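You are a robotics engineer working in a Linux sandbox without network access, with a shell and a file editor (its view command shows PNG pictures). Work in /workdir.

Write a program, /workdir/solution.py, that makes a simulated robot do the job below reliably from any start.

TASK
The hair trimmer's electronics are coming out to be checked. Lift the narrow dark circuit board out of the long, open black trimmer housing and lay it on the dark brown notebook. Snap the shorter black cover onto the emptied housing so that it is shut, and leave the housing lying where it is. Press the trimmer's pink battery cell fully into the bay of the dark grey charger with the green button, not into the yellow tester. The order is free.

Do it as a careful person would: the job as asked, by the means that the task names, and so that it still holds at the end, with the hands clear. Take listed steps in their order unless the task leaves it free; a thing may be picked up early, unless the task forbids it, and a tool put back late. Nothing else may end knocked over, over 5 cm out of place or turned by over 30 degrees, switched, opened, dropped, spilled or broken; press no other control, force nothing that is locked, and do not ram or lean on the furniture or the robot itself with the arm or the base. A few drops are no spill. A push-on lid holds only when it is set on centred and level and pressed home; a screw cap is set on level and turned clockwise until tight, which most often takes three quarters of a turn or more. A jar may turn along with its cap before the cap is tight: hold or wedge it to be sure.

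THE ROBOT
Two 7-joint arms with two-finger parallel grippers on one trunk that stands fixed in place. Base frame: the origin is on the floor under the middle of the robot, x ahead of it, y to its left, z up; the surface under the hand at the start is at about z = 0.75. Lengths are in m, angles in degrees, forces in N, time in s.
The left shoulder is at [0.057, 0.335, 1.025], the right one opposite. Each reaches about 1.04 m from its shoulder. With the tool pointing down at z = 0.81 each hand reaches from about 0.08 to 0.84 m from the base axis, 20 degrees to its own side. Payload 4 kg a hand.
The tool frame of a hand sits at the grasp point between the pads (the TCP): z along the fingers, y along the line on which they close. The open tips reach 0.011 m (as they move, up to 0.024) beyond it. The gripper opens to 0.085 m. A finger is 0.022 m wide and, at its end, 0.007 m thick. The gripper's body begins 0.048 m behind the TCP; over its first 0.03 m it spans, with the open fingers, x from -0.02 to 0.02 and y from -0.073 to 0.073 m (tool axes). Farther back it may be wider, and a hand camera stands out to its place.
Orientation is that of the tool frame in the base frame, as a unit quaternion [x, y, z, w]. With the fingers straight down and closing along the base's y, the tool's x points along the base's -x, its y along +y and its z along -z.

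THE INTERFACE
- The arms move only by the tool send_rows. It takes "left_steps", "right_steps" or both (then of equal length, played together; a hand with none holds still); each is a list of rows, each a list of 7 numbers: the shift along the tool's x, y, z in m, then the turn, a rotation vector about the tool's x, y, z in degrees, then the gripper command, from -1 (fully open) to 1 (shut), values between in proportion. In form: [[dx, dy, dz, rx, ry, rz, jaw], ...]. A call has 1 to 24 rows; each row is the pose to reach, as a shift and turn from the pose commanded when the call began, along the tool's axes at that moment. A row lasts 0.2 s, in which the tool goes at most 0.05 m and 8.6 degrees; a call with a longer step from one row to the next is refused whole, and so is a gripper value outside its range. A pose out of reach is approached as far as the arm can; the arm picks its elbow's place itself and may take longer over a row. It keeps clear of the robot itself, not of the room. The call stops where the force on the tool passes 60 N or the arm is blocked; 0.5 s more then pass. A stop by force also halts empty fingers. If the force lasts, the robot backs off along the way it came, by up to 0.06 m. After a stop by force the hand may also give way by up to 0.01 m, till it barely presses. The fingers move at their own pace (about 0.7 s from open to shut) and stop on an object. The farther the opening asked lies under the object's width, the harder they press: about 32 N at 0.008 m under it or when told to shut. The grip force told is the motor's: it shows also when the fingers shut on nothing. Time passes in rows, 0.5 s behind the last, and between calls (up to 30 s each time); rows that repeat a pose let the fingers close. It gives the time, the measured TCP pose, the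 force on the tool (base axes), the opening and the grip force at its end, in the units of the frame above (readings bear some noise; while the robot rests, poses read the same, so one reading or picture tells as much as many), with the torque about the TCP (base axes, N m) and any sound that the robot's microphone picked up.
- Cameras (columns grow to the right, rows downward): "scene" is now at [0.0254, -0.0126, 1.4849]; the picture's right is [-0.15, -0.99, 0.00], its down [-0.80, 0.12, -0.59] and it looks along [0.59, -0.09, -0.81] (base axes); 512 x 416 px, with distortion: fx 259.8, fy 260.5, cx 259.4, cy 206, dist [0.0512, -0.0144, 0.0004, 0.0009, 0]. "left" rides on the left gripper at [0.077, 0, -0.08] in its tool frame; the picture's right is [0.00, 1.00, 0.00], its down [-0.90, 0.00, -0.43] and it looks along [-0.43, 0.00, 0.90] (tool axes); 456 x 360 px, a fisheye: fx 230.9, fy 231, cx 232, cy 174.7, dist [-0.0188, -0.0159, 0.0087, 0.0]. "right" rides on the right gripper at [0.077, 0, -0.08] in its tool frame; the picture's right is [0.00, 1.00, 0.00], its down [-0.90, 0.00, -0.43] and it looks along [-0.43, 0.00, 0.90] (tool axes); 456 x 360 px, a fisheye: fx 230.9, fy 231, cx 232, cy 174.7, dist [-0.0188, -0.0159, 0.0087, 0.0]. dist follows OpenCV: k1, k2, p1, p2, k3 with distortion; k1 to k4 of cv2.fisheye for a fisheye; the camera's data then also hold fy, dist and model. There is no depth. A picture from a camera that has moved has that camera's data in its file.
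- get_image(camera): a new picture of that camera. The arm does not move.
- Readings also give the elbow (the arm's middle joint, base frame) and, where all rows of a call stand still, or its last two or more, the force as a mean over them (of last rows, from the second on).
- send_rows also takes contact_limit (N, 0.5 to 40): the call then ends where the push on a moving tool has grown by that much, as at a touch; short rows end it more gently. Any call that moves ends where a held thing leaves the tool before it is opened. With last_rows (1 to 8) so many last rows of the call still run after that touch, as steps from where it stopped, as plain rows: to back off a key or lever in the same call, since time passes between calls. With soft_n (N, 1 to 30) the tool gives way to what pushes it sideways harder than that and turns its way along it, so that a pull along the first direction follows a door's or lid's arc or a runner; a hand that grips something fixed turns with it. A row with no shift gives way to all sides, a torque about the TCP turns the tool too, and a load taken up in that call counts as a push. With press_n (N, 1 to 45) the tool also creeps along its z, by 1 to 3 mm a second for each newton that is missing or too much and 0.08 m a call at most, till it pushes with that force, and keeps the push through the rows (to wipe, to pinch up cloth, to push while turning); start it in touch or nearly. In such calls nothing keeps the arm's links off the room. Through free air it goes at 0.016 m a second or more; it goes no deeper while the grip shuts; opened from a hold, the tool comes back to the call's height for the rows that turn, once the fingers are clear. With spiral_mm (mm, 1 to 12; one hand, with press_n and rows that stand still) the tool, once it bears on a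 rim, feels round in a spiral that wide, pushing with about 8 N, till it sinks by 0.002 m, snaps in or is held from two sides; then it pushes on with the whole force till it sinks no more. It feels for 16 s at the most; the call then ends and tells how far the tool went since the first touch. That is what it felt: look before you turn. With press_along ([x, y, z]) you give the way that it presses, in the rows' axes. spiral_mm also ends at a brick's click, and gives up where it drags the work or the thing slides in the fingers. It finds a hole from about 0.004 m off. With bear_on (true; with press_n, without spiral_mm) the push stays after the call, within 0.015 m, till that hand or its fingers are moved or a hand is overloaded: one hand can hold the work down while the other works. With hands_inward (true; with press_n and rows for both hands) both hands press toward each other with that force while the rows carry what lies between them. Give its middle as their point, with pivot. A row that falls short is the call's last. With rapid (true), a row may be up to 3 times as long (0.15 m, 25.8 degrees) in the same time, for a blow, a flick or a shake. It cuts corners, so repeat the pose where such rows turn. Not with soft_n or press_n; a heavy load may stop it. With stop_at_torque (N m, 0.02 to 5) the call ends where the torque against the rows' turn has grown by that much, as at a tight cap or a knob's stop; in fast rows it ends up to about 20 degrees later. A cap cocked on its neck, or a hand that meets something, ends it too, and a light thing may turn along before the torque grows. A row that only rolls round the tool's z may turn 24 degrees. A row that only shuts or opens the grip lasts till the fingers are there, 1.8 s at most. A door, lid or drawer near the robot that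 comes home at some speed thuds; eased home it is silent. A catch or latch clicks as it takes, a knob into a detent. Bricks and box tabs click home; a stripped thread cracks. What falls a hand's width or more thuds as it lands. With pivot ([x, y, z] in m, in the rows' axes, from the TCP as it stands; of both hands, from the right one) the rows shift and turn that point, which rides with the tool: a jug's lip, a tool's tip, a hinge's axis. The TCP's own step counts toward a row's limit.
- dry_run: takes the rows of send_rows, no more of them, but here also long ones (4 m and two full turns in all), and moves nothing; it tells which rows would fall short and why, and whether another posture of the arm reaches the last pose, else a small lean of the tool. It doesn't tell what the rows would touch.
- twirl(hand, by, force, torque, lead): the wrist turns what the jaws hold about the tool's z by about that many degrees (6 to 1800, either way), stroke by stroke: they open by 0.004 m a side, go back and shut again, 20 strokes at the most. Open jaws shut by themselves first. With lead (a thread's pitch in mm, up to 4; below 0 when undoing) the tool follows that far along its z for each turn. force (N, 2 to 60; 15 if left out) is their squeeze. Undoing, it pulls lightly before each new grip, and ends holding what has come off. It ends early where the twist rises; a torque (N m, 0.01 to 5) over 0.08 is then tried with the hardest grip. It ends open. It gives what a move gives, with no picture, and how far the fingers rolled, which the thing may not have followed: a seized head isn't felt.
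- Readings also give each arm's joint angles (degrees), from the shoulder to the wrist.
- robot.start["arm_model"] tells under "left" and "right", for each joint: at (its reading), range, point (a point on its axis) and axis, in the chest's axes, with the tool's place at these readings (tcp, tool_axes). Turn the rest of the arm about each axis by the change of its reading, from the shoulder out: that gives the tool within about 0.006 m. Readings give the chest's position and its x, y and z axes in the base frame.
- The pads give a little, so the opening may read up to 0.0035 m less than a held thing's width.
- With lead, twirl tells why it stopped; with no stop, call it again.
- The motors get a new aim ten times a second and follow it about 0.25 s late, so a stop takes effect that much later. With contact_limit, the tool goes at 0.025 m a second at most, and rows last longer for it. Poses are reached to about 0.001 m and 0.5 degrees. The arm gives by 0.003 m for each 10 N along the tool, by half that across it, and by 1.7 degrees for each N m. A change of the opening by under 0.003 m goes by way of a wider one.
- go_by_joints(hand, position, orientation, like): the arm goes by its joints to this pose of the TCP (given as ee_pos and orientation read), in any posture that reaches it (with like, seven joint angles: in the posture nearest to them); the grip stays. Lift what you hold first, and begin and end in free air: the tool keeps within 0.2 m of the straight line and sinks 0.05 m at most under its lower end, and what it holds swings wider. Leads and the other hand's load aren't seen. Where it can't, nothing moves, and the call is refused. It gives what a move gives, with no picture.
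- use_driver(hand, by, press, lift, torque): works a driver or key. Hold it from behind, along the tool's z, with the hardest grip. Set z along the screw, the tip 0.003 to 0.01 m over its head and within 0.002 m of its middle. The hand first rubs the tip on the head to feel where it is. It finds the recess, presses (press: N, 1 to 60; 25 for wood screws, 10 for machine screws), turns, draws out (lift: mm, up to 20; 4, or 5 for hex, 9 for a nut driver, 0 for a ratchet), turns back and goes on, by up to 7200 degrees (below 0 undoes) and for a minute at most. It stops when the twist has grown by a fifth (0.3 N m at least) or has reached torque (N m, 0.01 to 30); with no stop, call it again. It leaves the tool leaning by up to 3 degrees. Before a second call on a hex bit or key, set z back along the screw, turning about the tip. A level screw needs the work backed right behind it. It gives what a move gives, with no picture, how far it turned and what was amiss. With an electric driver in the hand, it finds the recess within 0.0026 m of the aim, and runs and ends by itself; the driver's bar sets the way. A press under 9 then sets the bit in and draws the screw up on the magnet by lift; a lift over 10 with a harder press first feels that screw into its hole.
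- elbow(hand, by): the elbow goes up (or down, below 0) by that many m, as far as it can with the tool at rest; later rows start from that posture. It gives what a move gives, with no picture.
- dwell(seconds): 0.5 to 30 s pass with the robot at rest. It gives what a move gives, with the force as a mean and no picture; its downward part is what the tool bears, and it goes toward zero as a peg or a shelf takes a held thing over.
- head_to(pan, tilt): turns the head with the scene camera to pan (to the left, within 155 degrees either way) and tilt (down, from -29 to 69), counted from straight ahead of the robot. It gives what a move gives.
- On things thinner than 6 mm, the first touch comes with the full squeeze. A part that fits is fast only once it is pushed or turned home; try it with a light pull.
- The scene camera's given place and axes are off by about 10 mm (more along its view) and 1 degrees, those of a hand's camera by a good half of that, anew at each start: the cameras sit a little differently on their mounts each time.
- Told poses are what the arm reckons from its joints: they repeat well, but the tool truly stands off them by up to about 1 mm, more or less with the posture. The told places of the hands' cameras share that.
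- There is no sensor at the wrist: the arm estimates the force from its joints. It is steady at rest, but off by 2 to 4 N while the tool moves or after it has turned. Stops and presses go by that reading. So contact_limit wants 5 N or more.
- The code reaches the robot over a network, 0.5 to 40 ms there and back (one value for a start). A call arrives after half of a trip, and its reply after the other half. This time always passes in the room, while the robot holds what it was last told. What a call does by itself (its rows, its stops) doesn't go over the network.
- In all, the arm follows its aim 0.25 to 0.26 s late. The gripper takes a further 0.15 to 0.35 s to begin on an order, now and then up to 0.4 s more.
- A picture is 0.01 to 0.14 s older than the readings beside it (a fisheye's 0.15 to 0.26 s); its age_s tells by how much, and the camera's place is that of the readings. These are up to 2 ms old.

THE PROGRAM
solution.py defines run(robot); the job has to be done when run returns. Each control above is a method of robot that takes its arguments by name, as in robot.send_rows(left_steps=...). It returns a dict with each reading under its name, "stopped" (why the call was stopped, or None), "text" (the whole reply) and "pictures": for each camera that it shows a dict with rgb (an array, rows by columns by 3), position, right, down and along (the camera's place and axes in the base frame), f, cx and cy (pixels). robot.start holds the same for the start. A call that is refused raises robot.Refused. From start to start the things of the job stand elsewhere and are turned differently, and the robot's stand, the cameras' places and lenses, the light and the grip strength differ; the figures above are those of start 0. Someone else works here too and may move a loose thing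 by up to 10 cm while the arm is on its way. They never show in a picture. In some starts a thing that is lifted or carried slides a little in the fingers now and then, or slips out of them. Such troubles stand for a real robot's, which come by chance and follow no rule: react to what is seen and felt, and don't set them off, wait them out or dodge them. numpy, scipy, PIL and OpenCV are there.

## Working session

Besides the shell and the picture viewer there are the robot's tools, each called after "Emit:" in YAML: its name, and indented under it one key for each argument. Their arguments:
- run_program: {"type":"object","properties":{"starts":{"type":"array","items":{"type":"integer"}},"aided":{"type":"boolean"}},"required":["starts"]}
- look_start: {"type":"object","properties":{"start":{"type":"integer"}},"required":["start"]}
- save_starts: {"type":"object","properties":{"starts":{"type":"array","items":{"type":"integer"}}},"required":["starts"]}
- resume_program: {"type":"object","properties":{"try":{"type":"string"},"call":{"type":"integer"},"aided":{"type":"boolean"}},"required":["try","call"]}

Start 0 reads:
time: 0.0
left_ee_pos: [0.5201, 0.3017, 1.0108]
left_orientation: [-0.001, 1.0, 0.0, 0.0]
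left_force: [0.0, 0.0, 0.0]
left_ft_torque: [0.0, 0.0, 0.0]
left_grip_width: 0.0851
left_grip_force: 0.1
left_joint angles: [-30.6, 33.2, -57.5, 83.5, 28.2, 78.5, 151.8]
left_elbow: [0.2499, 0.4519, 1.3801]
right_ee_pos: [0.5147, -0.1742, 1.0234]
right_orientation: [0.0, 1.0, 0.0, 0.0]
right_force: [0.0, 0.0, 0.0]
right_ft_torque: [0.0, 0.0, 0.0]
right_grip_width: 0.0851
right_grip_force: 0.0
right_joint angles: [-8.1, 31.5, -46.0, 78.0, 22.4, 79.8, 142.5]
right_elbow: [0.273, -0.3682, 1.3859]
chest position: [0.0, 0.0001, 1.0247]
chest axes: [[1.0, 0.0, 0.0], [0.0, 1.0, 0.0], [0.0, 0.0, 1.0]]
head pan, tilt: [-8.8, 53.7]
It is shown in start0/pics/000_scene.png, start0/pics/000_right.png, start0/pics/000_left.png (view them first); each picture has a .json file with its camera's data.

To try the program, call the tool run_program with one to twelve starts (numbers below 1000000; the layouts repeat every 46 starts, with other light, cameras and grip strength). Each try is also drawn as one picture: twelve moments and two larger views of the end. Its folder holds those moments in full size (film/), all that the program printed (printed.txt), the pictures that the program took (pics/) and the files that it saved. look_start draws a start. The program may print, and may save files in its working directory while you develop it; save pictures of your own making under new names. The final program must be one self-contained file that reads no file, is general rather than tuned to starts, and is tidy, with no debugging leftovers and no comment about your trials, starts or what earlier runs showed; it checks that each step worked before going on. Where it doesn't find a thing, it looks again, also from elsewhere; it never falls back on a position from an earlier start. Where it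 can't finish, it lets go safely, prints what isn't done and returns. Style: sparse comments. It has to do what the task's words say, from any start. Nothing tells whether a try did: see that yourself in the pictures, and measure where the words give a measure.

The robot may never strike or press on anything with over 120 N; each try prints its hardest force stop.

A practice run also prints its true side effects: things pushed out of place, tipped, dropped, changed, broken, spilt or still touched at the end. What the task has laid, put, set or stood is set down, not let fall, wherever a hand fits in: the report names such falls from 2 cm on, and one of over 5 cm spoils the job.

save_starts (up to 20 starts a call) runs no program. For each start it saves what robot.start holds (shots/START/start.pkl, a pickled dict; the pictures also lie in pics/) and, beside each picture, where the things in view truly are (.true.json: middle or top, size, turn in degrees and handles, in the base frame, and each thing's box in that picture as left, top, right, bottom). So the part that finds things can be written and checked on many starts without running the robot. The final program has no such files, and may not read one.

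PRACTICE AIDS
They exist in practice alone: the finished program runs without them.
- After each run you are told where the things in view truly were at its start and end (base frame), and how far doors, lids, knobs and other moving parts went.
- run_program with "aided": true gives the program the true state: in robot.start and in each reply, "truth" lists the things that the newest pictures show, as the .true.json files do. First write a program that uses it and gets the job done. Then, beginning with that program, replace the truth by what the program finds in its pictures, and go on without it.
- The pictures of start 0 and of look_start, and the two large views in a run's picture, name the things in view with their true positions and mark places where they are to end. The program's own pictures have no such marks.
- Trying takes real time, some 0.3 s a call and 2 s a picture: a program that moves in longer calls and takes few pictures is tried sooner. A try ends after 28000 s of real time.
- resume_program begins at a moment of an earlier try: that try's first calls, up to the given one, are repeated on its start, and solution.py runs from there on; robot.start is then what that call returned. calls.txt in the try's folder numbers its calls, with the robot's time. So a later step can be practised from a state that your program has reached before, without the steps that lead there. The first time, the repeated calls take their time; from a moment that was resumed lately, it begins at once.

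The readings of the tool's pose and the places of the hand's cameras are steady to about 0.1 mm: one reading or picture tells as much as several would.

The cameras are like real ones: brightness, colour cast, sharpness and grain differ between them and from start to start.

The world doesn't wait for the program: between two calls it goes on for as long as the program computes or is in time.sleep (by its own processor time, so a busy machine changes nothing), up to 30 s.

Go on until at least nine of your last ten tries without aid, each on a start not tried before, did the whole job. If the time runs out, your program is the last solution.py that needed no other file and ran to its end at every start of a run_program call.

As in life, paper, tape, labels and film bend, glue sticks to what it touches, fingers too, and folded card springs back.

```bash
cd /workdir && ls -laR . | head -50 && cat start0/pics/*.json; nproc; free -g; python3 -c "import cv2, numpy, scipy; print(cv2.__version__, numpy.__version__, scipy.__version__)"; pip list 2>/dev/null
```

```text
.:
total 16
drwxr-xr-x  4 agent agent 4096 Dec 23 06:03 .
drwxr-xr-x 22 root  root  4096 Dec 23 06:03 ..
drwxr-xr-x  2 agent agent 4096 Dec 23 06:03 pics
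drwxr-xr-x  3 agent agent 4096 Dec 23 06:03 start0

./pics:
total 8
drwxr-xr-x 2 agent agent 4096 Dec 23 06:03 .
drwxr-xr-x 4 agent agent 4096 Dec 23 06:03 ..

./start0:
total 12
drwxr-xr-x 3 agent agent 4096 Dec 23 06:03 .
drwxr-xr-x 4 agent agent 4096 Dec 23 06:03 ..
drwxr-xr-x 2 agent agent 4096 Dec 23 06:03 pics

./start0/pics:
total 856
drwxr-xr-x 2 agent agent   4096 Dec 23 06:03 .
drwxr-xr-x 3 agent agent   4096 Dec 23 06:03 ..
-rw-r--r-- 1 agent agent    270 Jan  1  1970 000_left.json
-rw-r--r-- 1 agent agent 271433 Jan  1  1970 000_left.png
-rw-r--r-- 1 agent agent    272 Jan  1  1970 000_right.json
-rw-r--r-- 1 agent agent 270207 Jan  1  1970 000_right.png
-rw-r--r-- 1 agent agent    278 Jan  1  1970 000_scene.json
-rw-r--r-- 1 agent agent 308741 Jan  1  1970 000_scene.png
{"position": [0.4438, 0.3019, 1.0918], "right": [-0.0023, 1.0, -0.0002], "down": [0.9018, 0.0022, 0.4322], "along": [0.4322, 0.0008, -0.9018], "f": 230.9, "cx": 232.0, "cy": 174.7, "fy": 231.0, "dist": [-0.0188, -0.0159, 0.0087, 0.0], "model": "fisheye", "age_s": 0.243}{"position": [0.4388, -0.1741, 1.1036], "right": [-0.0007, 1.0, -0.0005], "down": [0.9022, 0.0008, 0.4313], "along": [0.4313, -0.0001, -0.9022], "f": 230.9, "cx": 232.0, "cy": 174.7, "fy": 231.0, "dist": [-0.0188, -0.0159, 0.0087, 0.0], "model": "fisheye", "age_s": 0.224}{"position": [0.0254, -0.0126, 1.4849], "right": [-0.1529, -0.9882, 0.0], "down": [-0.7959, 0.1232, -0.5927], "along": [0.5857, -0.0906, -0.8054], "f": 259.8, "cx": 259.4, "cy": 206.0, "fy": 260.5, "dist": [0.0512, -0.0144, 0.0004, 0.0009, 0], "model": "radial", "age_s": 0.052}2
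               total        used        free      shared  buff/cache   available
Mem:               3           0           3           0           0           3
Swap:              0           0           0
4.12.0 2.3.5 1.16.1
```

View /workdir/start0/pics/000_scene.png

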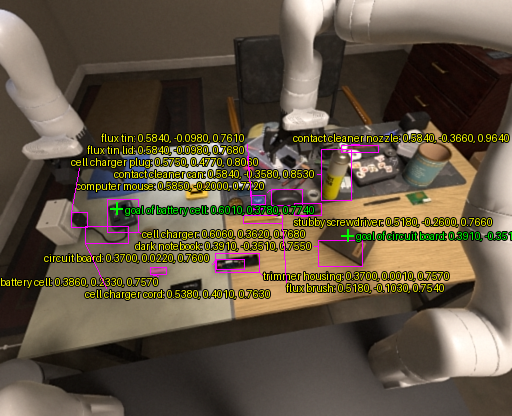

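View /workdir/start0/pics/000_right.png

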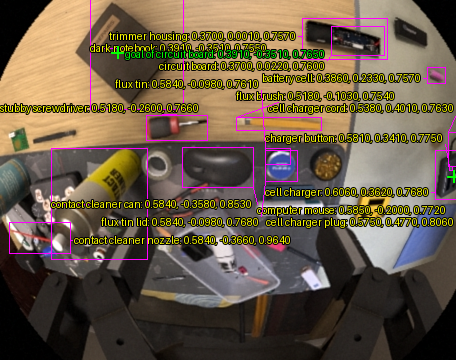

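View /workdir/start0/pics/000_left.png

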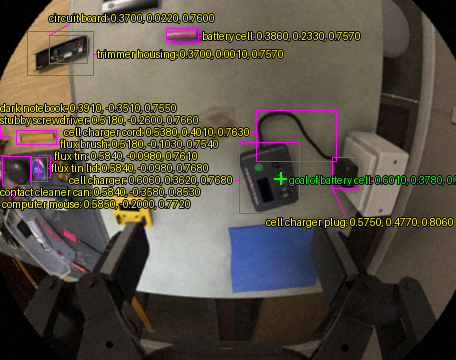

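Emit:
save_starts:
  starts: [0,1,2,3,4,5,6,7,8,9,10,11,12,13,14,15,16,17,18,19]

```text
shots/0: start.pkl, pics/000_scene.true.json, pics/000_right.true.json, pics/000_left.true.json
shots/1: start.pkl, pics/000_scene.true.json, pics/000_right.true.json, pics/000_left.true.json
shots/2: start.pkl, pics/000_scene.true.json, pics/000_right.true.json, pics/000_left.true.json
shots/3: start.pkl, pics/000_scene.true.json, pics/000_right.true.json, pics/000_left.true.json
shots/4: start.pkl, pics/000_scene.true.json, pics/000_right.true.json, pics/000_left.true.json
shots/5: start.pkl, pics/000_scene.true.json, pics/000_right.true.json, pics/000_left.true.json
shots/6: start.pkl, pics/000_scene.true.json, pics/000_right.true.json, pics/000_left.true.json
shots/7: start.pkl, pics/000_scene.true.json, pics/000_right.true.json, pics/000_left.true.json
shots/8: start.pkl, pics/000_scene.true.json, pics/000_right.true.json, pics/000_left.true.json
shots/9: start.pkl, pics/000_scene.true.json, pics/000_right.true.json, pics/000_left.true.json
shots/10: start.pkl, pics/000_scene.true.json, pics/000_right.true.json, pics/000_left.true.json
shots/11: start.pkl, pics/000_scene.true.json, pics/000_right.true.json, pics/000_left.true.json
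shots/12: start.pkl, pics/000_scene.true.json, pics/000_right.true.json, pics/000_left.true.json
shots/13: start.pkl, pics/000_scene.true.json, pics/000_right.true.json, pics/000_left.true.json
shots/14: start.pkl, pics/000_scene.true.json, pics/000_right.true.json, pics/000_left.true.json
shots/15: start.pkl, pics/000_scene.true.json, pics/000_right.true.json, pics/000_left.true.json
shots/16: start.pkl, pics/000_scene.true.json, pics/000_right.true.json, pics/000_left.true.json
shots/17: start.pkl, pics/000_scene.true.json, pics/000_right.true.json, pics/000_left.true.json
shots/18: start.pkl, pics/000_scene.true.json, pics/000_right.true.json, pics/000_left.true.json
shots/19: start.pkl, pics/000_scene.true.json, pics/000_right.true.json, pics/000_left.true.json
```

Emit:
look_start:
  start: 1

```text
time: 0.0
left_ee_pos: [0.4363, 0.1462, 1.0772]
left_orientation: [-0.001, 1.0, 0.0, 0.0]
left_force: [0.0, 0.0, 0.0]
left_ft_torque: [0.0, 0.0, 0.0]
left_grip_width: 0.0852
left_grip_force: 0.0
left_joint angles: [-3.0, 19.3, -41.2, 82.3, 12.7, 83.1, 141.8]
left_elbow: [0.194, 0.3439, 1.4231]
right_ee_pos: [0.491, -0.2326, 1.0588]
right_orientation: [-0.001, 1.0, 0.0, 0.001]
right_force: [0.0, 0.0, 0.0]
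right_ft_torque: [0.0, 0.0, 0.0]
right_grip_width: 0.0852
right_grip_force: 0.1
right_joint angles: [-26.6, 32.1, -67.4, 80.5, 29.5, 86.4, 140.7]
right_elbow: [0.2509, -0.4361, 1.3842]
chest position: [-0.0, 0.0, 1.0249]
chest axes: [[1.0, 0.0004, 0.0], [-0.0004, 1.0, 0.0], [0.0, 0.0, 1.0]]
head pan, tilt: [-14.5, 58.6]
pictures: runs/002_start1/pics/000_scene.png, runs/002_start1/pics/000_right.png, runs/002_start1/pics/000_left.png
```

```bash
cd /workdir && ls shots/0 shots/0/pics; for f in shots/0/pics/*true.json; do echo $f; cat $f; echo; done; python3 -c "
import pickle
d=pickle.load(open('shots/0/start.pkl','rb'))
for k,v in d.items():
    if k=='pictures':
        for c,p in v.items(): print(c,{a:(b if a!='rgb' else b.shape) for a,b in p.items()})
    else: print(k,v)
"
```

```text
shots/0:
pics
start.pkl

shots/0/pics:
000_left.json
000_left.png
000_left.true.json
000_right.json
000_right.png
000_right.true.json
000_scene.json
000_scene.png
000_scene.true.json
shots/0/pics/000_left.true.json
{"time_s": 0.0, "things": [{"name": "circuit board", "centre": [0.37, 0.022, 0.76], "size": [0.084, 0.024, 0.016], "yaw": 90.0, "tilt": 0, "foot_top_z": [0.752, 0.768], "box": [49, 35, 87, 63]}, {"name": "dark notebook", "centre": [0.391, -0.351, 0.755], "size": [0.105, 0.148, 0.01], "yaw": 134.0, "tilt": 0, "foot_top_z": [0.75, 0.76], "box": [-19, 86, -3, 134]}, {"name": "trimmer housing", "centre": [0.37, 0.001, 0.757], "size": [0.132, 0.035, 0.014], "yaw": 90.0, "tilt": 0, "foot_top_z": [0.75, 0.764], "box": [27, 31, 93, 75]}, {"name": "battery cell", "centre": [0.386, 0.233, 0.757], "size": [0.044, 0.014, 0.014], "yaw": -93.0, "tilt": 0, "foot_top_z": [0.75, 0.764], "box": [166, 28, 198, 42]}, {"name": "cell charger bay", "top": [0.601, 0.378, 0.774], "size": [0.046, 0.016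], "yaw": 18.0}, {"name": "contact cleaner nozzle", "centre": [0.584, -0.366, 0.964], "handles": [[0.584, -0.358, 0.971]], "moves": "slides", "axis": [0.0, 0.0, -1.0], "now": -0.0, "shut_open": [0.0, 0.003]}, {"name": "charger button", "centre": [0.581, 0.341, 0.775], "handles": [[0.581, 0.341, 0.776]], "moves": "slides", "axis": [0.0, 0.0, -1.0], "now": -0.0, "shut_open": [0.0, 0.001]}, {"name": "contact cleaner can", "centre": [0.584, -0.358, 0.853], "size": [0.056, 0.056, 0.201], "yaw": 90.0, "tilt": 0, "foot_top_z": [0.753, 0.954], "box": [-21, 158, -2, 193]}, {"name": "computer mouse", "centre": [0.585, -0.2, 0.772], "size": [0.063, 0.112, 0.038], "yaw": 174.0, "tilt": 0, "foot_top_z": [0.753, 0.791], "box": [2, 156, 31, 185]}, {"name": "cell charger cord", "centre": [0.538, 0.401, 0.763], "corners": [[0.509, 0.348, 0.762], [0.556, 0.345, 0.759], [0.575, 0.466, 0.776], [0.574, 0.467, 0.762]], "top_z": 0.776, "box": [256, 110, 336, 161]}, {"name": "cell charger", "centre": [0.606, 0.362, 0.768], "size": [0.104, 0.076, 0.037], "yaw": 18.0, "tilt": 0, "foot_top_z": [0.75, 0.787], "box": [239, 142, 299, 213]}, {"name": "cell charger plug", "centre": [0.575, 0.477, 0.806], "size": [0.036, 0.04, 0.043], "yaw": 0.0, "tilt": 90, "foot_top_z": [0.786, 0.826], "box": [332, 157, 359, 188]}, {"name": "flux tin lid", "centre": [0.584, -0.098, 0.768], "size": [0.051, 0.051, 0.007], "yaw": 90.0, "tilt": 0, "foot_top_z": [0.765, 0.772], "box": [30, 157, 47, 181]}, {"name": "stubby screwdriver", "centre": [0.518, -0.26, 0.766], "size": [0.095, 0.036, 0.033], "yaw": 95.0, "tilt": 0, "foot_top_z": [0.75, 0.783], "handles": [[0.52, -0.286, 0.766]], "box": [-14, 136, 9, 155]}, {"name": "flux brush", "centre": [0.518, -0.103, 0.754], "size": [0.136, 0.012, 0.008], "yaw": -92.0, "tilt": 0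, "foot_top_z": [0.75, 0.758], "box": [16, 130, 56, 144]}, {"name": "flux tin", "centre": [0.584, -0.098, 0.761], "size": [0.048, 0.048, 0.017], "yaw": 90.0, "tilt": 0, "foot_top_z": [0.753, 0.77], "box": [38, 155, 50, 177]}]}
shots/0/pics/000_right.true.json
{"time_s": 0.0, "things": [{"name": "circuit board", "centre": [0.37, 0.022, 0.76], "size": [0.084, 0.024, 0.016], "yaw": 90.0, "tilt": 0, "foot_top_z": [0.752, 0.768], "box": [331, 26, 384, 55]}, {"name": "dark notebook", "centre": [0.391, -0.351, 0.755], "size": [0.105, 0.148, 0.01], "yaw": 134.0, "tilt": 0, "foot_top_z": [0.75, 0.76], "box": [90, -10, 183, 109]}, {"name": "trimmer housing", "centre": [0.37, 0.001, 0.757], "size": [0.132, 0.035, 0.014], "yaw": 90.0, "tilt": 0, "foot_top_z": [0.75, 0.764], "box": [302, 18, 387, 59]}, {"name": "battery cell", "centre": [0.386, 0.233, 0.757], "size": [0.044, 0.014, 0.014], "yaw": -93.0, "tilt": 0, "foot_top_z": [0.75, 0.764], "box": [427, 67, 445, 83]}, {"name": "cell charger bay", "top": [0.601, 0.378, 0.774], "size": [0.046, 0.016], "yaw": 18.0}, {"name": "contact cleaner nozzle", "centre": [0.584, -0.366, 0.964], "handles": [[0.584, -0.358, 0.971]], "moves": "slides", "axis": [0.0, 0.0, -1.0], "now": -0.0, "shut_open": [0.0, 0.003], "box": [9, 222, 70, 253]}, {"name": "charger button", "centre": [0.581, 0.341, 0.775], "handles": [[0.581, 0.341, 0.776]], "moves": "slides", "axis": [0.0, 0.0, -1.0], "now": -0.0, "shut_open": [0.0, 0.001], "box": [449, 166, 452, 170]}, {"name": "contact cleaner can", "centre": [0.584, -0.358, 0.853], "size": [0.056, 0.056, 0.201], "yaw": 90.0, "tilt": 0, "foot_top_z": [0.753, 0.954], "box": [51, 148, 147, 259]}, {"name": "computer mouse", "centre": [0.585, -0.2, 0.772], "size": [0.063, 0.112, 0.038], "yaw": 174.0, "tilt": 0, "foot_top_z":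 [0.753, 0.791], "box": [182, 147, 253, 187]}, {"name": "cell charger cord", "centre": [0.538, 0.401, 0.763], "corners": [[0.509, 0.348, 0.762], [0.556, 0.345, 0.759], [0.575, 0.466, 0.776], [0.574, 0.467, 0.762]], "top_z": 0.776, "box": [448, 132, 471, 166]}, {"name": "cell charger", "centre": [0.606, 0.362, 0.768], "size": [0.104, 0.076, 0.037], "yaw": 18.0, "tilt": 0, "foot_top_z": [0.75, 0.787], "box": [435, 150, 461, 199]}, {"name": "cell charger plug", "centre": [0.575, 0.477, 0.806], "size": [0.036, 0.04, 0.043], "yaw": 0.0, "tilt": 90, "foot_top_z": [0.786, 0.826], "box": [470, 162, 486, 181]}, {"name": "flux tin lid", "centre": [0.584, -0.098, 0.768], "size": [0.051, 0.051, 0.007], "yaw": 90.0, "tilt": 0, "foot_top_z": [0.765, 0.772], "box": [265, 150, 297, 181]}, {"name": "stubby screwdriver", "centre": [0.518, -0.26, 0.766], "size": [0.095, 0.036, 0.033], "yaw": 95.0, "tilt": 0, "foot_top_z": [0.75, 0.783], "handles": [[0.52, -0.286, 0.766]], "box": [146, 115, 207, 140]}, {"name": "flux brush", "centre": [0.518, -0.103, 0.754], "size": [0.136, 0.012, 0.008], "yaw": -92.0, "tilt": 0, "foot_top_z": [0.75, 0.758], "box": [236, 117, 321, 130]}, {"name": "flux tin", "centre": [0.584, -0.098, 0.761], "size": [0.048, 0.048, 0.017], "yaw": 90.0, "tilt": 0, "foot_top_z": [0.753, 0.77], "box": [265, 148, 290, 164]}]}
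shots/0/pics/000_scene.true.json
{"time_s": 0.0, "things": [{"name": "circuit board", "centre": [0.37, 0.022, 0.76], "size": [0.084, 0.024, 0.016], "yaw": 90.0, "tilt": 0, "foot_top_z": [0.752, 0.768], "box": [216, 259, 244, 269]}, {"name": "dark notebook", "centre": [0.391, -0.351, 0.755], "size": [0.105, 0.148, 0.01], "yaw": 134.0, "tilt": 0, "foot_top_z": [0.75, 0.76], "box": [318, 240, 362, 266]}, {"name": "trimmer housing", "centre": [0.37, 0.001, 0.757], "size": [0.132, 0.035, 0.014], "yaw": 90.0, "tilt": 0, "foot_top_z": [0.75, 0.764], "box": [215, 253, 259, 272]}, {"name": "battery cell", "centre": [0.386, 0.233, 0.757], "size": [0.044, 0.014, 0.014], "yaw": -93.0, "tilt": 0, "foot_top_z": [0.75, 0.764], "box": [150, 267, 166, 274]}, {"name": "cell charger bay", "top": [0.601, 0.378, 0.774], "size": [0.046, 0.016], "yaw": 18.0}, {"name": "contact cleaner nozzle", "centre": [0.584, -0.366, 0.964], "handles": [[0.584, -0.358, 0.971]], "moves": "slides", "axis": [0.0, 0.0, -1.0], "now": -0.0, "shut_open": [0.0, 0.003], "box": [341, 145, 378, 152]}, {"name": "charger button", "centre": [0.581, 0.341, 0.775], "handles": [[0.581, 0.341, 0.776]], "moves": "slides", "axis": [0.0, 0.0, -1.0], "now": -0.0, "shut_open": [0.0, 0.001]}, {"name": "contact cleaner can", "centre": [0.584, -0.358, 0.853], "size": [0.056, 0.056, 0.201], "yaw": 90.0, "tilt": 0, "foot_top_z": [0.753, 0.954], "box": [321, 149, 351, 200]}, {"name": "computer mouse", "centre": [0.585, -0.2, 0.772], "size": [0.063, 0.112, 0.038], "yaw": 174.0, "tilt": 0, "foot_top_z": [0.753, 0.791], "box": [271, 189, 302, 205]}, {"name": "cell charger cord", "centre": [0.538, 0.401, 0.763], "corners": [[0.509, 0.348, 0.762], [0.556, 0.345, 0.759], [0.575, 0.466, 0.776], [0.574, 0.467, 0.762]], "top_z": 0.776, "box": [85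, 226, 128, 243]}, {"name": "cell charger", "centre": [0.606, 0.362, 0.768], "size": [0.104, 0.076, 0.037], "yaw": 18.0, "tilt": 0, "foot_top_z": [0.75, 0.787], "box": [107, 199, 138, 232]}, {"name": "cell charger plug", "centre": [0.575, 0.477, 0.806], "size": [0.036, 0.04, 0.043], "yaw": 0.0, "tilt": 90, "foot_top_z": [0.786, 0.826], "box": [71, 212, 87, 227]}, {"name": "flux tin lid", "centre": [0.584, -0.098, 0.768], "size": [0.051, 0.051, 0.007], "yaw": 90.0, "tilt": 0, "foot_top_z": [0.765, 0.772], "box": [251, 195, 265, 208]}, {"name": "stubby screwdriver", "centre": [0.518, -0.26, 0.766], "size": [0.095, 0.036, 0.033], "yaw": 95.0, "tilt": 0, "foot_top_z": [0.75, 0.783], "handles": [[0.52, -0.286, 0.766]], "box": [294, 203, 321, 215]}, {"name": "flux brush", "centre": [0.518, -0.103, 0.754], "size": [0.136, 0.012, 0.008], "yaw": -92.0, "tilt": 0, "foot_top_z": [0.75, 0.758], "box": [243, 215, 282, 223]}, {"name": "flux tin", "centre": [0.584, -0.098, 0.761], "size": [0.048, 0.048, 0.017], "yaw": 90.0, "tilt": 0, "foot_top_z": [0.753, 0.77], "box": [251, 204, 265, 209]}]}
stopped None
text time: 0.0
left_ee_pos: [0.5201, 0.3017, 1.0108]
left_orientation: [-0.001, 1.0, 0.0, 0.0]
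left_force: [0.0, 0.0, 0.0]
left_ft_torque: [0.0, 0.0, 0.0]
left_grip_width: 0.0851
left_grip_force: 0.1
left_joint angles: [-30.6, 33.2, -57.5, 83.5, 28.2, 78.5, 151.8]
left_elbow: [0.2499, 0.4519, 1.3801]
right_ee_pos: [0.5147, -0.1742, 1.0234]
right_orientation: [0.0, 1.0, 0.0, 0.0]
right_force: [0.0, 0.0, 0.0]
right_ft_torque: [0.0, 0.0, 0.0]
right_grip_width: 0.0851
right_grip_force: 0.0
right_joint angles: [-8.1, 31.5, -46.0, 78.0, 22.4, 79.8, 142.5]
right_elbow: [0.273, -0.3682, 1.3859]
chest position: [0.0, 0.0001, 1.0247]
chest axes: [[1.0, 0.0, 0.0], [0.0, 1.0, 0.0], [0.0, 0.0, 1.0]]
head pan, tilt: [-8.8, 53.7]
time 0.0
left_ee_pos [0.5201, 0.3017, 1.0108]
left_orientation [-0.001, 1.0, 0.0, 0.0]
left_force [0.0, 0.0, 0.0]
left_ft_torque [0.0, 0.0, 0.0]
left_grip_width 0.0851
left_grip_force 0.1
left_joint angles [-30.6, 33.2, -57.5, 83.5, 28.2, 78.5, 151.8]
left_elbow [0.2499, 0.4519, 1.3801]
right_ee_pos [0.5147, -0.1742, 1.0234]
right_orientation [0.0, 1.0, 0.0, 0.0]
right_force [0.0, 0.0, 0.0]
right_ft_torque [0.0, 0.0, 0.0]
right_grip_width 0.0851
right_grip_force 0.0
right_joint angles [-8.1, 31.5, -46.0, 78.0, 22.4, 79.8, 142.5]
right_elbow [0.273, -0.3682, 1.3859]
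chest position [0.0, 0.0001, 1.0247]
chest axes [[1.0, 0.0, 0.0], [0.0, 1.0, 0.0], [0.0, 0.0, 1.0]]
head pan, tilt [-8.8, 53.7]
scene {'position': array([ 0.0254, -0.0126,  1.4849]), 'right': array([-0.1529, -0.9882,  0.    ]), 'down': array([-0.7959,  0.1232, -0.5927]), 'along': array([ 0.5857, -0.0906, -0.8054]), 'f': 259.8, 'cx': 259.4, 'cy': 206.0, 'fy': 260.5, 'dist': array([ 0.0512, -0.0144,  0.0004,  0.0009,  0.    ]), 'model': 'radial', 'age_s': 0.052, 'rgb': (416, 512, 3)}
right {'position': array([ 0.4388, -0.1741,  1.1036]), 'right': array([-7.e-04,  1.e+00, -5.e-04]), 'down': array([9.022e-01, 8.000e-04, 4.313e-01]), 'along': array([ 4.313e-01, -1.000e-04, -9.022e-01]), 'f': 230.9, 'cx': 232.0, 'cy': 174.7, 'fy': 231.0, 'dist': array([-0.0188, -0.0159,  0.0087,  0.    ]), 'model': 'fisheye', 'age_s': 0.224, 'rgb': (360, 456, 3)}
left {'position': array([0.4438, 0.3019, 1.0918]), 'right': array([-2.3e-03,  1.0e+00, -2.0e-04]), 'down': array([0.9018, 0.0022, 0.4322]), 'along': array([ 4.322e-01,  8.000e-04, -9.018e-01]), 'f': 230.9, 'cx': 232.0, 'cy': 174.7, 'fy': 231.0, 'dist': array([-0.0188, -0.0159,  0.0087,  0.    ]), 'model': 'fisheye', 'age_s': 0.243, 'rgb': (360, 456, 3)}
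arm_model {'left': {'at': [-30.63, 33.23, -57.49, 83.52, 28.16, 78.54, 151.8], 'range': [[-175.0, 175.0], [-126.0, 126.0], [-175.0, 175.0], [2.0, 145.0], [-175.0, 175.0], [-117.0, 117.0], [-175.0, 175.0]], 'point': [[0.06, 0.33, -0.1284], [0.0573, 0.3346, 0.0], [0.1532, 0.3989, 0.176], [0.2503, 0.4524, 0.3549], [0.4284, 0.3508, 0.3165], [0.5199, 0.3018, 0.2955], [0.5199, 0.3016, 0.128]], 'axis': [[0.0, 0.0, -1.0], [-0.5095, 0.8605, 0.0], [0.4716, 0.2792, 0.8364], [0.3331, 0.8219, -0.4622], [0.8645, -0.4619, -0.1983], [0.4713, 0.882, 0.0004], [0.0006, 0.0002, -1.0]], 'slides': [False, False, False, False, False, False, False], 'tcp': [0.52, 0.3017, -0.014], 'tool_axes': [[-1.0, -0.0013, -0.0006], [-0.0013, 1.0, 0.0002], [0.0006, 0.0002, -1.0]]}, 'right': {'at': [-8.13, 31.47, -45.95, 77.96, 22.42, 79.8, 142.53], 'range': [[-175.0, 175.0], [-126.0, 126.0], [-175.0, 175.0], [2.0, 145.0], [-175.0, 175.0], [-117.0, 117.0], [-175.0, 175.0]], 'point': [[0.06, -0.33, -0.1284], [0.0592, -0.3353, 0.0], [0.1671, -0.3572, 0.1794], [0.2726, -0.3677, 0.3613], [0.4322, -0.2381, 0.3267], [0.5148, -0.1745, 0.308], [0.5147, -0.1744, 0.1405]], 'axis': [[0.0, 0.0, 1.0], [0.1414, 0.99, 0.0], [-0.5168, 0.0738, -0.8529], [-0.5086, 0.7749, 0.3753], [-0.7813, -0.5985, 0.1771], [-0.6082, 0.7938, -0.0001], [-0.0001, 0.0001, 1.0]], 'slides': [False, False, False, False, False, False, False], 'tcp': [0.5147, -0.1744, -0.0015], 'tool_axes': [[-1.0, 0.0003, -0.0001], [0.0003, 1.0, -0.0001], [0.0001, -0.0001, -1.0]]}}
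```

Emit:
save_starts:
  starts: [20,21,22,23,24,25,26,27,28,29,30,31,32,33,34,35,36,37,38,39]

```text
shots/20: start.pkl, pics/000_scene.true.json, pics/000_right.true.json, pics/000_left.true.json
shots/21: start.pkl, pics/000_scene.true.json, pics/000_right.true.json, pics/000_left.true.json
shots/22: start.pkl, pics/000_scene.true.json, pics/000_right.true.json, pics/000_left.true.json
shots/23: start.pkl, pics/000_scene.true.json, pics/000_right.true.json, pics/000_left.true.json
shots/24: start.pkl, pics/000_scene.true.json, pics/000_right.true.json, pics/000_left.true.json
shots/25: start.pkl, pics/000_scene.true.json, pics/000_right.true.json, pics/000_left.true.json
shots/26: start.pkl, pics/000_scene.true.json, pics/000_right.true.json, pics/000_left.true.json
shots/27: start.pkl, pics/000_scene.true.json, pics/000_right.true.json, pics/000_left.true.json
shots/28: start.pkl, pics/000_scene.true.json, pics/000_right.true.json, pics/000_left.true.json
shots/29: start.pkl, pics/000_scene.true.json, pics/000_right.true.json, pics/000_left.true.json
shots/30: start.pkl, pics/000_scene.true.json, pics/000_right.true.json, pics/000_left.true.json
shots/31: start.pkl, pics/000_scene.true.json, pics/000_right.true.json, pics/000_left.true.json
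shots/32: start.pkl, pics/000_scene.true.json, pics/000_right.true.json, pics/000_left.true.json
shots/33: start.pkl, pics/000_scene.true.json, pics/000_right.true.json, pics/000_left.true.json
shots/34: start.pkl, pics/000_scene.true.json, pics/000_right.true.json, pics/000_left.true.json
shots/35: start.pkl, pics/000_scene.true.json, pics/000_right.true.json, pics/000_left.true.json
shots/36: start.pkl, pics/000_scene.true.json, pics/000_right.true.json, pics/000_left.true.json
shots/37: start.pkl, pics/000_scene.true.json, pics/000_right.true.json, pics/000_left.true.json
shots/38: start.pkl, pics/000_scene.true.json, pics/000_right.true.json, pics/000_left.true.json
shots/39: start.pkl, pics/000_scene.true.json, pics/000_right.true.json, pics/000_left.true.json
```

Emit:
save_starts:
  starts: [40,41,42,43,44,45,46,47,48,49,50,51,52,53,54,55,56,57,58,59]

```text
shots/40: start.pkl, pics/000_scene.true.json, pics/000_right.true.json, pics/000_left.true.json
shots/41: start.pkl, pics/000_scene.true.json, pics/000_right.true.json, pics/000_left.true.json
shots/42: start.pkl, pics/000_scene.true.json, pics/000_right.true.json, pics/000_left.true.json
shots/43: start.pkl, pics/000_scene.true.json, pics/000_right.true.json, pics/000_left.true.json
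shots/44: start.pkl, pics/000_scene.true.json, pics/000_right.true.json, pics/000_left.true.json
shots/45: start.pkl, pics/000_scene.true.json, pics/000_right.true.json, pics/000_left.true.json
shots/46: start.pkl, pics/000_scene.true.json, pics/000_right.true.json, pics/000_left.true.json
shots/47: start.pkl, pics/000_scene.true.json, pics/000_right.true.json, pics/000_left.true.json
shots/48: start.pkl, pics/000_scene.true.json, pics/000_right.true.json, pics/000_left.true.json
shots/49: start.pkl, pics/000_scene.true.json, pics/000_right.true.json, pics/000_left.true.json
shots/50: start.pkl, pics/000_scene.true.json, pics/000_right.true.json, pics/000_left.true.json
shots/51: start.pkl, pics/000_scene.true.json, pics/000_right.true.json, pics/000_left.true.json
shots/52: start.pkl, pics/000_scene.true.json, pics/000_right.true.json, pics/000_left.true.json
shots/53: start.pkl, pics/000_scene.true.json, pics/000_right.true.json, pics/000_left.true.json
shots/54: start.pkl, pics/000_scene.true.json, pics/000_right.true.json, pics/000_left.true.json
shots/55: start.pkl, pics/000_scene.true.json, pics/000_right.true.json, pics/000_left.true.json
shots/56: start.pkl, pics/000_scene.true.json, pics/000_right.true.json, pics/000_left.true.json
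shots/57: start.pkl, pics/000_scene.true.json, pics/000_right.true.json, pics/000_left.true.json
shots/58: start.pkl, pics/000_scene.true.json, pics/000_right.true.json, pics/000_left.true.json
shots/59: start.pkl, pics/000_scene.true.json, pics/000_right.true.json, pics/000_left.true.json
```

```bash
cd /workdir && mkdir -p dev && cat > dev/summ.py <<'E'
import json,glob,pickle,collections
names=collections.Counter()
for s in range(46):
    T={}
    for c in ['scene','left','right']:
        try:
            for t in json.load(open(f'shots/{s}/pics/000_{c}.true.json'))['things']: T[t['name']]=t
        except FileNotFoundError: pass
    for n in T: names[n]+=1
    out=f'{s:2d} '
    for n in ['trimmer housing','circuit board','battery cell','cell charger','cell charger bay','dark notebook']:
        if n in T:
            t=T[n]; c=t.get('centre',t.get('top'))
            out+=f"| {n.split()[-1][:4]} {c[0]:.3f} {c[1]:+.3f} {c[2]:.3f} {t['yaw']:+4.0f} {t['size']} "
    print(out)
print(names)
E
python3 dev/summ.py
python3 -c "
from PIL import Image
im=Image.open('shots/0/pics/000_scene.png'); im.resize((im.width*3,im.height*3),Image.BICUBIC).save('dev/a.png')"
```

```text
 0 | hous 0.370 +0.001 0.757  +90 [0.132, 0.035, 0.014] | boar 0.370 +0.022 0.760  +90 [0.084, 0.024, 0.016] | cell 0.386 +0.233 0.757  -93 [0.044, 0.014, 0.014] | char 0.606 +0.362 0.768  +18 [0.104, 0.076, 0.037] | bay 0.601 +0.378 0.774  +18 [0.046, 0.016] | note 0.391 -0.351 0.755 +134 [0.105, 0.148, 0.01] 
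 1 | hous 0.370 -0.049 0.757  +90 [0.132, 0.035, 0.014] | boar 0.370 -0.028 0.760  +90 [0.084, 0.024, 0.016] | cell 0.326 +0.216 0.757 -135 [0.044, 0.014, 0.014] | bay 0.605 +0.329 0.774   +2 [0.046, 0.016] | note 0.318 -0.381 0.755  +74 [0.105, 0.148, 0.01] 
 2 | hous 0.370 +0.001 0.757  +90 [0.132, 0.035, 0.014] | boar 0.370 +0.022 0.760  +90 [0.084, 0.024, 0.016] | cell 0.446 -0.064 0.757 -177 [0.044, 0.014, 0.014] | bay 0.600 +0.340 0.774  -99 [0.046, 0.016] | note 0.328 -0.395 0.755  -68 [0.105, 0.148, 0.01] 
 3 | hous 0.370 -0.049 0.757  +90 [0.132, 0.035, 0.014] | boar 0.370 -0.028 0.760  +90 [0.084, 0.024, 0.016] | cell 0.453 -0.139 0.757  +54 [0.044, 0.014, 0.014] | bay 0.608 +0.273 0.774  -19 [0.046, 0.016] | note 0.407 -0.339 0.755 -168 [0.105, 0.148, 0.01] 
 4 | hous 0.420 +0.001 0.757  +90 [0.132, 0.035, 0.014] | boar 0.420 +0.022 0.760  +90 [0.084, 0.024, 0.016] | cell 0.509 +0.396 0.757 -134 [0.044, 0.014, 0.014] | bay 0.636 +0.288 0.774 -107 [0.046, 0.016] | note 0.355 -0.281 0.755  +40 [0.105, 0.148, 0.01] 
 5 | hous 0.420 +0.001 0.757  +90 [0.132, 0.035, 0.014] | boar 0.420 +0.022 0.760  +90 [0.084, 0.024, 0.016] | cell 0.497 +0.110 0.757  +18 [0.044, 0.014, 0.014] | bay 0.793 +0.433 0.767  +39 [0.046, 0.016] | note 0.415 -0.405 0.755 +151 [0.105, 0.148, 0.01] 
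 6 | hous 0.420 +0.051 0.757  +90 [0.132, 0.035, 0.014] | boar 0.420 +0.072 0.760  +90 [0.084, 0.024, 0.016] | cell 0.497 -0.010 0.757   +7 [0.044, 0.014, 0.014] | char 0.669 +0.320 0.768  -22 [0.104, 0.076, 0.037] | bay 0.675 +0.336 0.774  -22 [0.046, 0.016] | note 0.339 -0.199 0.755 +107 [0.105, 0.148, 0.01] 
 7 | hous 0.370 -0.049 0.757  +90 [0.132, 0.035, 0.014] | boar 0.370 -0.028 0.760  +90 [0.084, 0.024, 0.016] | cell 0.418 +0.055 0.757 -162 [0.044, 0.014, 0.014] | bay 0.599 +0.292 0.776 +172 [0.046, 0.016] | note 0.307 -0.333 0.755  -94 [0.105, 0.148, 0.01] 
 8 | hous 0.370 +0.051 0.757  +90 [0.132, 0.035, 0.014] | boar 0.370 +0.072 0.760  +90 [0.084, 0.024, 0.016] | cell 0.446 +0.128 0.757 -121 [0.044, 0.014, 0.014] | char 0.592 +0.370 0.768  +12 [0.104, 0.076, 0.037] | bay 0.589 +0.387 0.774  +12 [0.046, 0.016] | note 0.283 -0.276 0.755 +179 [0.105, 0.148, 0.01] 
 9 | hous 0.470 +0.001 0.757  +90 [0.132, 0.035, 0.014] | boar 0.470 +0.022 0.760  +90 [0.084, 0.024, 0.016] | cell 0.485 +0.113 0.757 -115 [0.044, 0.014, 0.014] | char 0.676 +0.279 0.768  -21 [0.104, 0.076, 0.037] | bay 0.682 +0.295 0.774  -21 [0.046, 0.016] | note 0.409 -0.304 0.755 -136 [0.105, 0.148, 0.01] 
10 | hous 0.420 +0.051 0.757  +90 [0.132, 0.035, 0.014] | boar 0.420 +0.072 0.760  +90 [0.084, 0.024, 0.016] | cell 0.505 +0.352 0.757  +40 [0.044, 0.014, 0.014] | char 0.652 +0.409 0.771 +171 [0.104, 0.076, 0.037] | bay 0.649 +0.392 0.776 +171 [0.046, 0.016] | note 0.418 -0.268 0.755  +84 [0.105, 0.148, 0.01] 
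11 | hous 0.370 -0.049 0.757  +90 [0.132, 0.035, 0.014] | boar 0.370 -0.028 0.760  +90 [0.084, 0.024, 0.016] | cell 0.258 +0.137 0.757 -170 [0.044, 0.014, 0.014] | char 0.660 +0.278 0.765   -7 [0.104, 0.076, 0.037] | bay 0.658 +0.260 0.764   -7 [0.046, 0.016] | note 0.289 -0.438 0.755 -131 [0.105, 0.148, 0.01] 
12 | hous 0.370 +0.001 0.757  +90 [0.132, 0.035, 0.014] | boar 0.370 +0.022 0.760  +90 [0.084, 0.024, 0.016] | cell 0.241 +0.120 0.757  +64 [0.044, 0.014, 0.014] | char 0.606 +0.362 0.769 +133 [0.104, 0.076, 0.037] | bay 0.594 +0.350 0.775 +133 [0.046, 0.016] | note 0.326 -0.296 0.755 +133 [0.105, 0.148, 0.01] 
13 | hous 0.420 +0.051 0.757  +90 [0.132, 0.035, 0.014] | boar 0.420 +0.072 0.760  +90 [0.084, 0.024, 0.016] | cell 0.380 +0.363 0.757  -46 [0.044, 0.014, 0.014] | char 0.656 +0.412 0.768  +56 [0.104, 0.076, 0.037] | bay 0.642 +0.421 0.774  +56 [0.046, 0.016] | note 0.395 -0.324 0.755  -91 [0.105, 0.148, 0.01] 
14 | hous 0.370 +0.001 0.757  +90 [0.132, 0.035, 0.014] | boar 0.370 +0.022 0.760  +90 [0.084, 0.024, 0.016] | cell 0.317 +0.273 0.757 -136 [0.044, 0.014, 0.014] | bay 0.592 +0.356 0.779 +117 [0.046, 0.016] | note 0.410 -0.404 0.755 +106 [0.105, 0.148, 0.01] 
15 | hous 0.370 +0.001 0.757  +90 [0.132, 0.035, 0.014] | boar 0.370 +0.022 0.760  +90 [0.084, 0.024, 0.016] | cell 0.314 -0.031 0.757  -39 [0.044, 0.014, 0.014] | bay 0.572 +0.225 0.774 -148 [0.046, 0.016] | note 0.356 -0.154 0.755  +93 [0.105, 0.148, 0.01] 
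16 | hous 0.370 +0.001 0.757  +90 [0.132, 0.035, 0.014] | boar 0.370 +0.022 0.760  +90 [0.084, 0.024, 0.016] | cell 0.411 +0.109 0.757 -177 [0.044, 0.014, 0.014] | bay 0.589 +0.320 0.774 -114 [0.046, 0.016] | note 0.342 -0.371 0.755 -171 [0.105, 0.148, 0.01] 
17 | hous 0.370 +0.001 0.757  +90 [0.132, 0.035, 0.014] | boar 0.370 +0.022 0.760  +90 [0.084, 0.024, 0.016] | cell 0.408 +0.325 0.757  -80 [0.044, 0.014, 0.014] | bay 0.623 +0.367 0.774  -72 [0.046, 0.016] | note 0.315 -0.242 0.755   -9 [0.105, 0.148, 0.01] 
18 | hous 0.370 +0.001 0.757  +90 [0.132, 0.035, 0.014] | boar 0.370 +0.022 0.760  +90 [0.084, 0.024, 0.016] | cell 0.231 +0.159 0.757  -81 [0.044, 0.014, 0.014] | char 0.606 +0.362 0.768   -9 [0.104, 0.076, 0.037] | bay 0.608 +0.379 0.774   -9 [0.046, 0.016] | note 0.356 -0.173 0.755  +24 [0.105, 0.148, 0.01] 
19 | hous 0.370 +0.051 0.757  +90 [0.132, 0.035, 0.014] | boar 0.370 +0.072 0.760  +90 [0.084, 0.024, 0.016] | cell 0.379 +0.370 0.757  -75 [0.044, 0.014, 0.014] | char 0.603 +0.409 0.771 +177 [0.104, 0.076, 0.037] | bay 0.602 +0.392 0.777 +177 [0.046, 0.016] | note 0.294 -0.261 0.755  +94 [0.105, 0.148, 0.01] 
20 | hous 0.370 +0.001 0.757  +90 [0.132, 0.035, 0.014] | boar 0.370 +0.022 0.760  +90 [0.084, 0.024, 0.016] | cell 0.447 +0.324 0.757  -40 [0.044, 0.014, 0.014] | char 0.570 +0.356 0.774 -153 [0.104, 0.076, 0.037] | bay 0.577 +0.341 0.780 -153 [0.046, 0.016] | note 0.393 -0.252 0.755 +163 [0.105, 0.148, 0.01] 
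21 | hous 0.370 -0.049 0.757  +90 [0.132, 0.035, 0.014] | boar 0.370 -0.028 0.760  +90 [0.084, 0.024, 0.016] | cell 0.423 +0.125 0.757 +163 [0.044, 0.014, 0.014] | char 0.571 +0.239 0.768 -136 [0.104, 0.076, 0.037] | bay 0.583 +0.227 0.774 -136 [0.046, 0.016] | note 0.378 -0.251 0.755 +140 [0.105, 0.148, 0.01] 
22 | hous 0.420 +0.001 0.757  +90 [0.132, 0.035, 0.014] | boar 0.420 +0.022 0.760  +90 [0.084, 0.024, 0.016] | cell 0.432 +0.251 0.757 +103 [0.044, 0.014, 0.014] | bay 0.640 +0.338 0.779 -175 [0.046, 0.016] | note 0.329 -0.369 0.755  +98 [0.105, 0.148, 0.01] 
23 | hous 0.370 +0.001 0.757  +90 [0.132, 0.035, 0.014] | boar 0.370 +0.022 0.760  +90 [0.084, 0.024, 0.016] | cell 0.392 +0.295 0.757 -101 [0.044, 0.014, 0.014] | char 0.599 +0.355 0.772 -131 [0.104, 0.076, 0.037] | bay 0.611 +0.344 0.778 -131 [0.046, 0.016] | note 0.300 -0.432 0.755  -88 [0.105, 0.148, 0.01] 
24 | hous 0.370 +0.001 0.757  +90 [0.132, 0.035, 0.014] | boar 0.370 +0.022 0.760  +90 [0.084, 0.024, 0.016] | cell 0.377 +0.343 0.757 +166 [0.044, 0.014, 0.014] | bay 0.606 +0.274 0.774  -55 [0.046, 0.016] | note 0.350 -0.291 0.755 -119 [0.105, 0.148, 0.01] 
25 | hous 0.420 -0.049 0.757  +90 [0.132, 0.035, 0.014] | boar 0.420 -0.028 0.760  +90 [0.084, 0.024, 0.016] | cell 0.511 +0.214 0.757   -6 [0.044, 0.014, 0.014] | char 0.656 +0.312 0.768   +2 [0.104, 0.076, 0.037] | bay 0.655 +0.329 0.774   +2 [0.046, 0.016] | note 0.402 -0.323 0.755  -97 [0.105, 0.148, 0.01] 
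26 | hous 0.420 +0.001 0.757  +90 [0.132, 0.035, 0.014] | boar 0.420 +0.022 0.760  +90 [0.084, 0.024, 0.016] | cell 0.341 -0.016 0.757 +100 [0.044, 0.014, 0.014] | bay 0.652 +0.378 0.774  +13 [0.046, 0.016] | note 0.451 -0.430 0.755  +37 [0.105, 0.148, 0.01] 
27 | hous 0.370 +0.001 0.757  +90 [0.132, 0.035, 0.014] | boar 0.370 +0.022 0.760  +90 [0.084, 0.024, 0.016] | cell 0.465 +0.186 0.757 +131 [0.044, 0.014, 0.014] | char 0.552 +0.256 0.772 -132 [0.104, 0.076, 0.037] | bay 0.565 +0.245 0.776 -132 [0.046, 0.016] | note 0.384 -0.208 0.755  -61 [0.105, 0.148, 0.01] 
28 | hous 0.370 +0.001 0.757  +90 [0.132, 0.035, 0.014] | boar 0.370 +0.022 0.760  +90 [0.084, 0.024, 0.016] | cell 0.385 +0.241 0.757 -125 [0.044, 0.014, 0.014] | char 0.597 +0.349 0.774 -146 [0.104, 0.076, 0.037] | bay 0.606 +0.335 0.780 -146 [0.046, 0.016] | note 0.394 -0.385 0.755 +156 [0.105, 0.148, 0.01] 
29 | hous 0.370 +0.001 0.757  +90 [0.132, 0.035, 0.014] | boar 0.370 +0.022 0.760  +90 [0.084, 0.024, 0.016] | cell 0.331 +0.241 0.757  -51 [0.044, 0.014, 0.014] | char 0.606 +0.362 0.768  -16 [0.104, 0.076, 0.037] | bay 0.611 +0.378 0.774  -16 [0.046, 0.016] | note 0.294 -0.181 0.755 +114 [0.105, 0.148, 0.01] 
30 | hous 0.420 +0.001 0.757  +90 [0.132, 0.035, 0.014] | boar 0.420 +0.022 0.760  +90 [0.084, 0.024, 0.016] | cell 0.527 +0.266 0.757  +48 [0.044, 0.014, 0.014] | char 0.623 +0.341 0.768 +174 [0.104, 0.076, 0.037] | bay 0.621 +0.324 0.774 +174 [0.046, 0.016] | note 0.317 -0.088 0.755   -7 [0.105, 0.148, 0.01] 
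31 | hous 0.370 +0.001 0.757  +90 [0.132, 0.035, 0.014] | boar 0.370 +0.022 0.760  +90 [0.084, 0.024, 0.016] | cell 0.317 +0.323 0.757 +166 [0.044, 0.014, 0.014] | char 0.606 +0.362 0.768  +28 [0.104, 0.076, 0.037] | bay 0.598 +0.377 0.774  +28 [0.046, 0.016] | note 0.384 -0.358 0.755  +30 [0.105, 0.148, 0.01] 
32 | hous 0.370 +0.001 0.757  +90 [0.132, 0.035, 0.014] | boar 0.370 +0.022 0.760  +90 [0.084, 0.024, 0.016] | cell 0.452 -0.002 0.757  +81 [0.044, 0.014, 0.014] | char 0.606 +0.362 0.768   -2 [0.104, 0.076, 0.037] | bay 0.606 +0.379 0.774   -2 [0.046, 0.016] | note 0.400 -0.198 0.755 -103 [0.105, 0.148, 0.01] 
33 | hous 0.420 -0.049 0.757  +90 [0.132, 0.035, 0.014] | boar 0.420 -0.028 0.760  +90 [0.084, 0.024, 0.016] | cell 0.514 -0.118 0.757  -67 [0.044, 0.014, 0.014] | char 0.653 +0.326 0.768 -180 [0.104, 0.076, 0.037] | bay 0.653 +0.309 0.774 -180 [0.046, 0.016] | note 0.358 -0.212 0.755   -4 [0.105, 0.148, 0.01] 
34 | hous 0.370 +0.051 0.757  +90 [0.132, 0.035, 0.014] | boar 0.370 +0.072 0.760  +90 [0.084, 0.024, 0.016] | cell 0.457 -0.002 0.757 -152 [0.044, 0.014, 0.014] | char 0.606 +0.412 0.768  -63 [0.104, 0.076, 0.037] | bay 0.621 +0.420 0.774  -63 [0.046, 0.016] | note 0.316 -0.233 0.755  -54 [0.105, 0.148, 0.01] 
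35 | hous 0.370 -0.049 0.757  +90 [0.132, 0.035, 0.014] | boar 0.370 -0.028 0.760  +90 [0.084, 0.024, 0.016] | cell 0.462 +0.308 0.757 -161 [0.044, 0.014, 0.014] | char 0.555 +0.251 0.773 -151 [0.104, 0.076, 0.037] | bay 0.564 +0.236 0.777 -151 [0.046, 0.016] | note 0.371 -0.220 0.755  +27 [0.105, 0.148, 0.01] 
36 | hous 0.370 -0.049 0.757  +90 [0.132, 0.035, 0.014] | boar 0.370 -0.028 0.760  +90 [0.084, 0.024, 0.016] | cell 0.319 +0.246 0.757   +5 [0.044, 0.014, 0.014] | char 0.606 +0.312 0.768  +32 [0.104, 0.076, 0.037] | bay 0.597 +0.326 0.774  +32 [0.046, 0.016] | note 0.298 -0.351 0.755  -84 [0.105, 0.148, 0.01] 
37 | hous 0.420 +0.051 0.757  +90 [0.132, 0.035, 0.014] | boar 0.420 +0.072 0.760  +90 [0.084, 0.024, 0.016] | cell 0.485 +0.106 0.757  -66 [0.044, 0.014, 0.014] | char 0.656 +0.412 0.769 +130 [0.104, 0.076, 0.037] | bay 0.643 +0.401 0.775 +130 [0.046, 0.016] | note 0.382 -0.364 0.755 +134 [0.105, 0.148, 0.01] 
38 | hous 0.370 -0.049 0.757  +90 [0.132, 0.035, 0.014] | boar 0.370 -0.028 0.760  +90 [0.084, 0.024, 0.016] | cell 0.379 +0.070 0.757 +134 [0.044, 0.014, 0.014] | char 0.583 +0.263 0.772  +19 [0.104, 0.076, 0.037] | bay 0.578 +0.279 0.778  +19 [0.046, 0.016] | note 0.382 -0.271 0.755 -121 [0.105, 0.148, 0.01] 
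39 | hous 0.370 +0.051 0.757  +90 [0.132, 0.035, 0.014] | boar 0.370 +0.072 0.760  +90 [0.084, 0.024, 0.016] | cell 0.463 +0.420 0.757  +78 [0.044, 0.014, 0.014] | bay 0.701 +0.457 0.794  +49 [0.046, 0.016] | note 0.274 -0.023 0.755   +9 [0.105, 0.148, 0.01] 
40 | hous 0.370 +0.051 0.757  +90 [0.132, 0.035, 0.014] | boar 0.370 +0.072 0.760  +90 [0.084, 0.024, 0.016] | cell 0.380 +0.281 0.757  +55 [0.044, 0.014, 0.014] | char 0.606 +0.412 0.768  +22 [0.104, 0.076, 0.037] | bay 0.600 +0.427 0.774  +22 [0.046, 0.016] | note 0.402 -0.361 0.755   +6 [0.105, 0.148, 0.01] 
41 | hous 0.370 -0.049 0.757  +90 [0.132, 0.035, 0.014] | boar 0.370 -0.028 0.760  +90 [0.084, 0.024, 0.016] | cell 0.357 +0.219 0.757 -103 [0.044, 0.014, 0.014] | char 0.578 +0.320 0.774 +117 [0.104, 0.076, 0.037] | bay 0.562 +0.312 0.777 +117 [0.046, 0.016] | note 0.398 -0.453 0.755 +151 [0.105, 0.148, 0.01] 
42 | hous 0.370 +0.051 0.757  +90 [0.132, 0.035, 0.014] | boar 0.370 +0.072 0.760  +90 [0.084, 0.024, 0.016] | cell 0.384 +0.296 0.757   -1 [0.044, 0.014, 0.014] | char 0.577 +0.284 0.768  -63 [0.104, 0.076, 0.037] | bay 0.592 +0.292 0.774  -63 [0.046, 0.016] | note 0.341 -0.224 0.755  -10 [0.105, 0.148, 0.01] 
43 | hous 0.370 -0.049 0.757  +90 [0.132, 0.035, 0.014] | boar 0.370 -0.028 0.760  +90 [0.084, 0.024, 0.016] | cell 0.472 -0.109 0.757  -96 [0.044, 0.014, 0.014] | char 0.586 +0.207 0.768  -75 [0.104, 0.076, 0.037] | bay 0.602 +0.212 0.774  -75 [0.046, 0.016] | note 0.396 -0.411 0.755  +34 [0.105, 0.148, 0.01] 
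44 | hous 0.370 +0.001 0.757  +90 [0.132, 0.035, 0.014] | boar 0.370 +0.022 0.760  +90 [0.084, 0.024, 0.016] | cell 0.475 +0.365 0.757  +14 [0.044, 0.014, 0.014] | char 0.562 +0.331 0.769 +146 [0.104, 0.076, 0.037] | bay 0.552 +0.317 0.774 +146 [0.046, 0.016] | note 0.311 -0.322 0.755  -85 [0.105, 0.148, 0.01] 
45 | hous 0.370 +0.001 0.757  +90 [0.132, 0.035, 0.014] | boar 0.370 +0.022 0.760  +90 [0.084, 0.024, 0.016] | cell 0.269 +0.252 0.757  -82 [0.044, 0.014, 0.014] | bay 0.590 +0.366 0.775  +77 [0.046, 0.016] | note 0.305 -0.286 0.755 -151 [0.105, 0.148, 0.01] 
Counter({'circuit board': 46, 'dark notebook': 46, 'trimmer housing': 46, 'battery cell': 46, 'cell charger bay': 46, 'contact cleaner nozzle': 44, 'flux brush': 44, 'flux tin lid': 43, 'computer mouse': 42, 'flux tin': 38, 'cell charger': 31, 'cell charger plug': 29, 'stubby screwdriver': 29, 'cell charger cord': 26, 'contact cleaner can': 24, 'brass wool pot': 24, 'cordless soldering iron': 23, 'trimmer cover': 22, 'trimmer power button': 14, 'charger button': 13, 'clear tape roll': 11, 'notebook cover': 11, 'soldering iron stand': 11, 'circuit board spring contact': 11, 'cell tester': 7, 'cell charger spring contact': 5, 'combination pliers handle': 2, 'combination pliers': 1, 'microfibre cloth': 1})
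```

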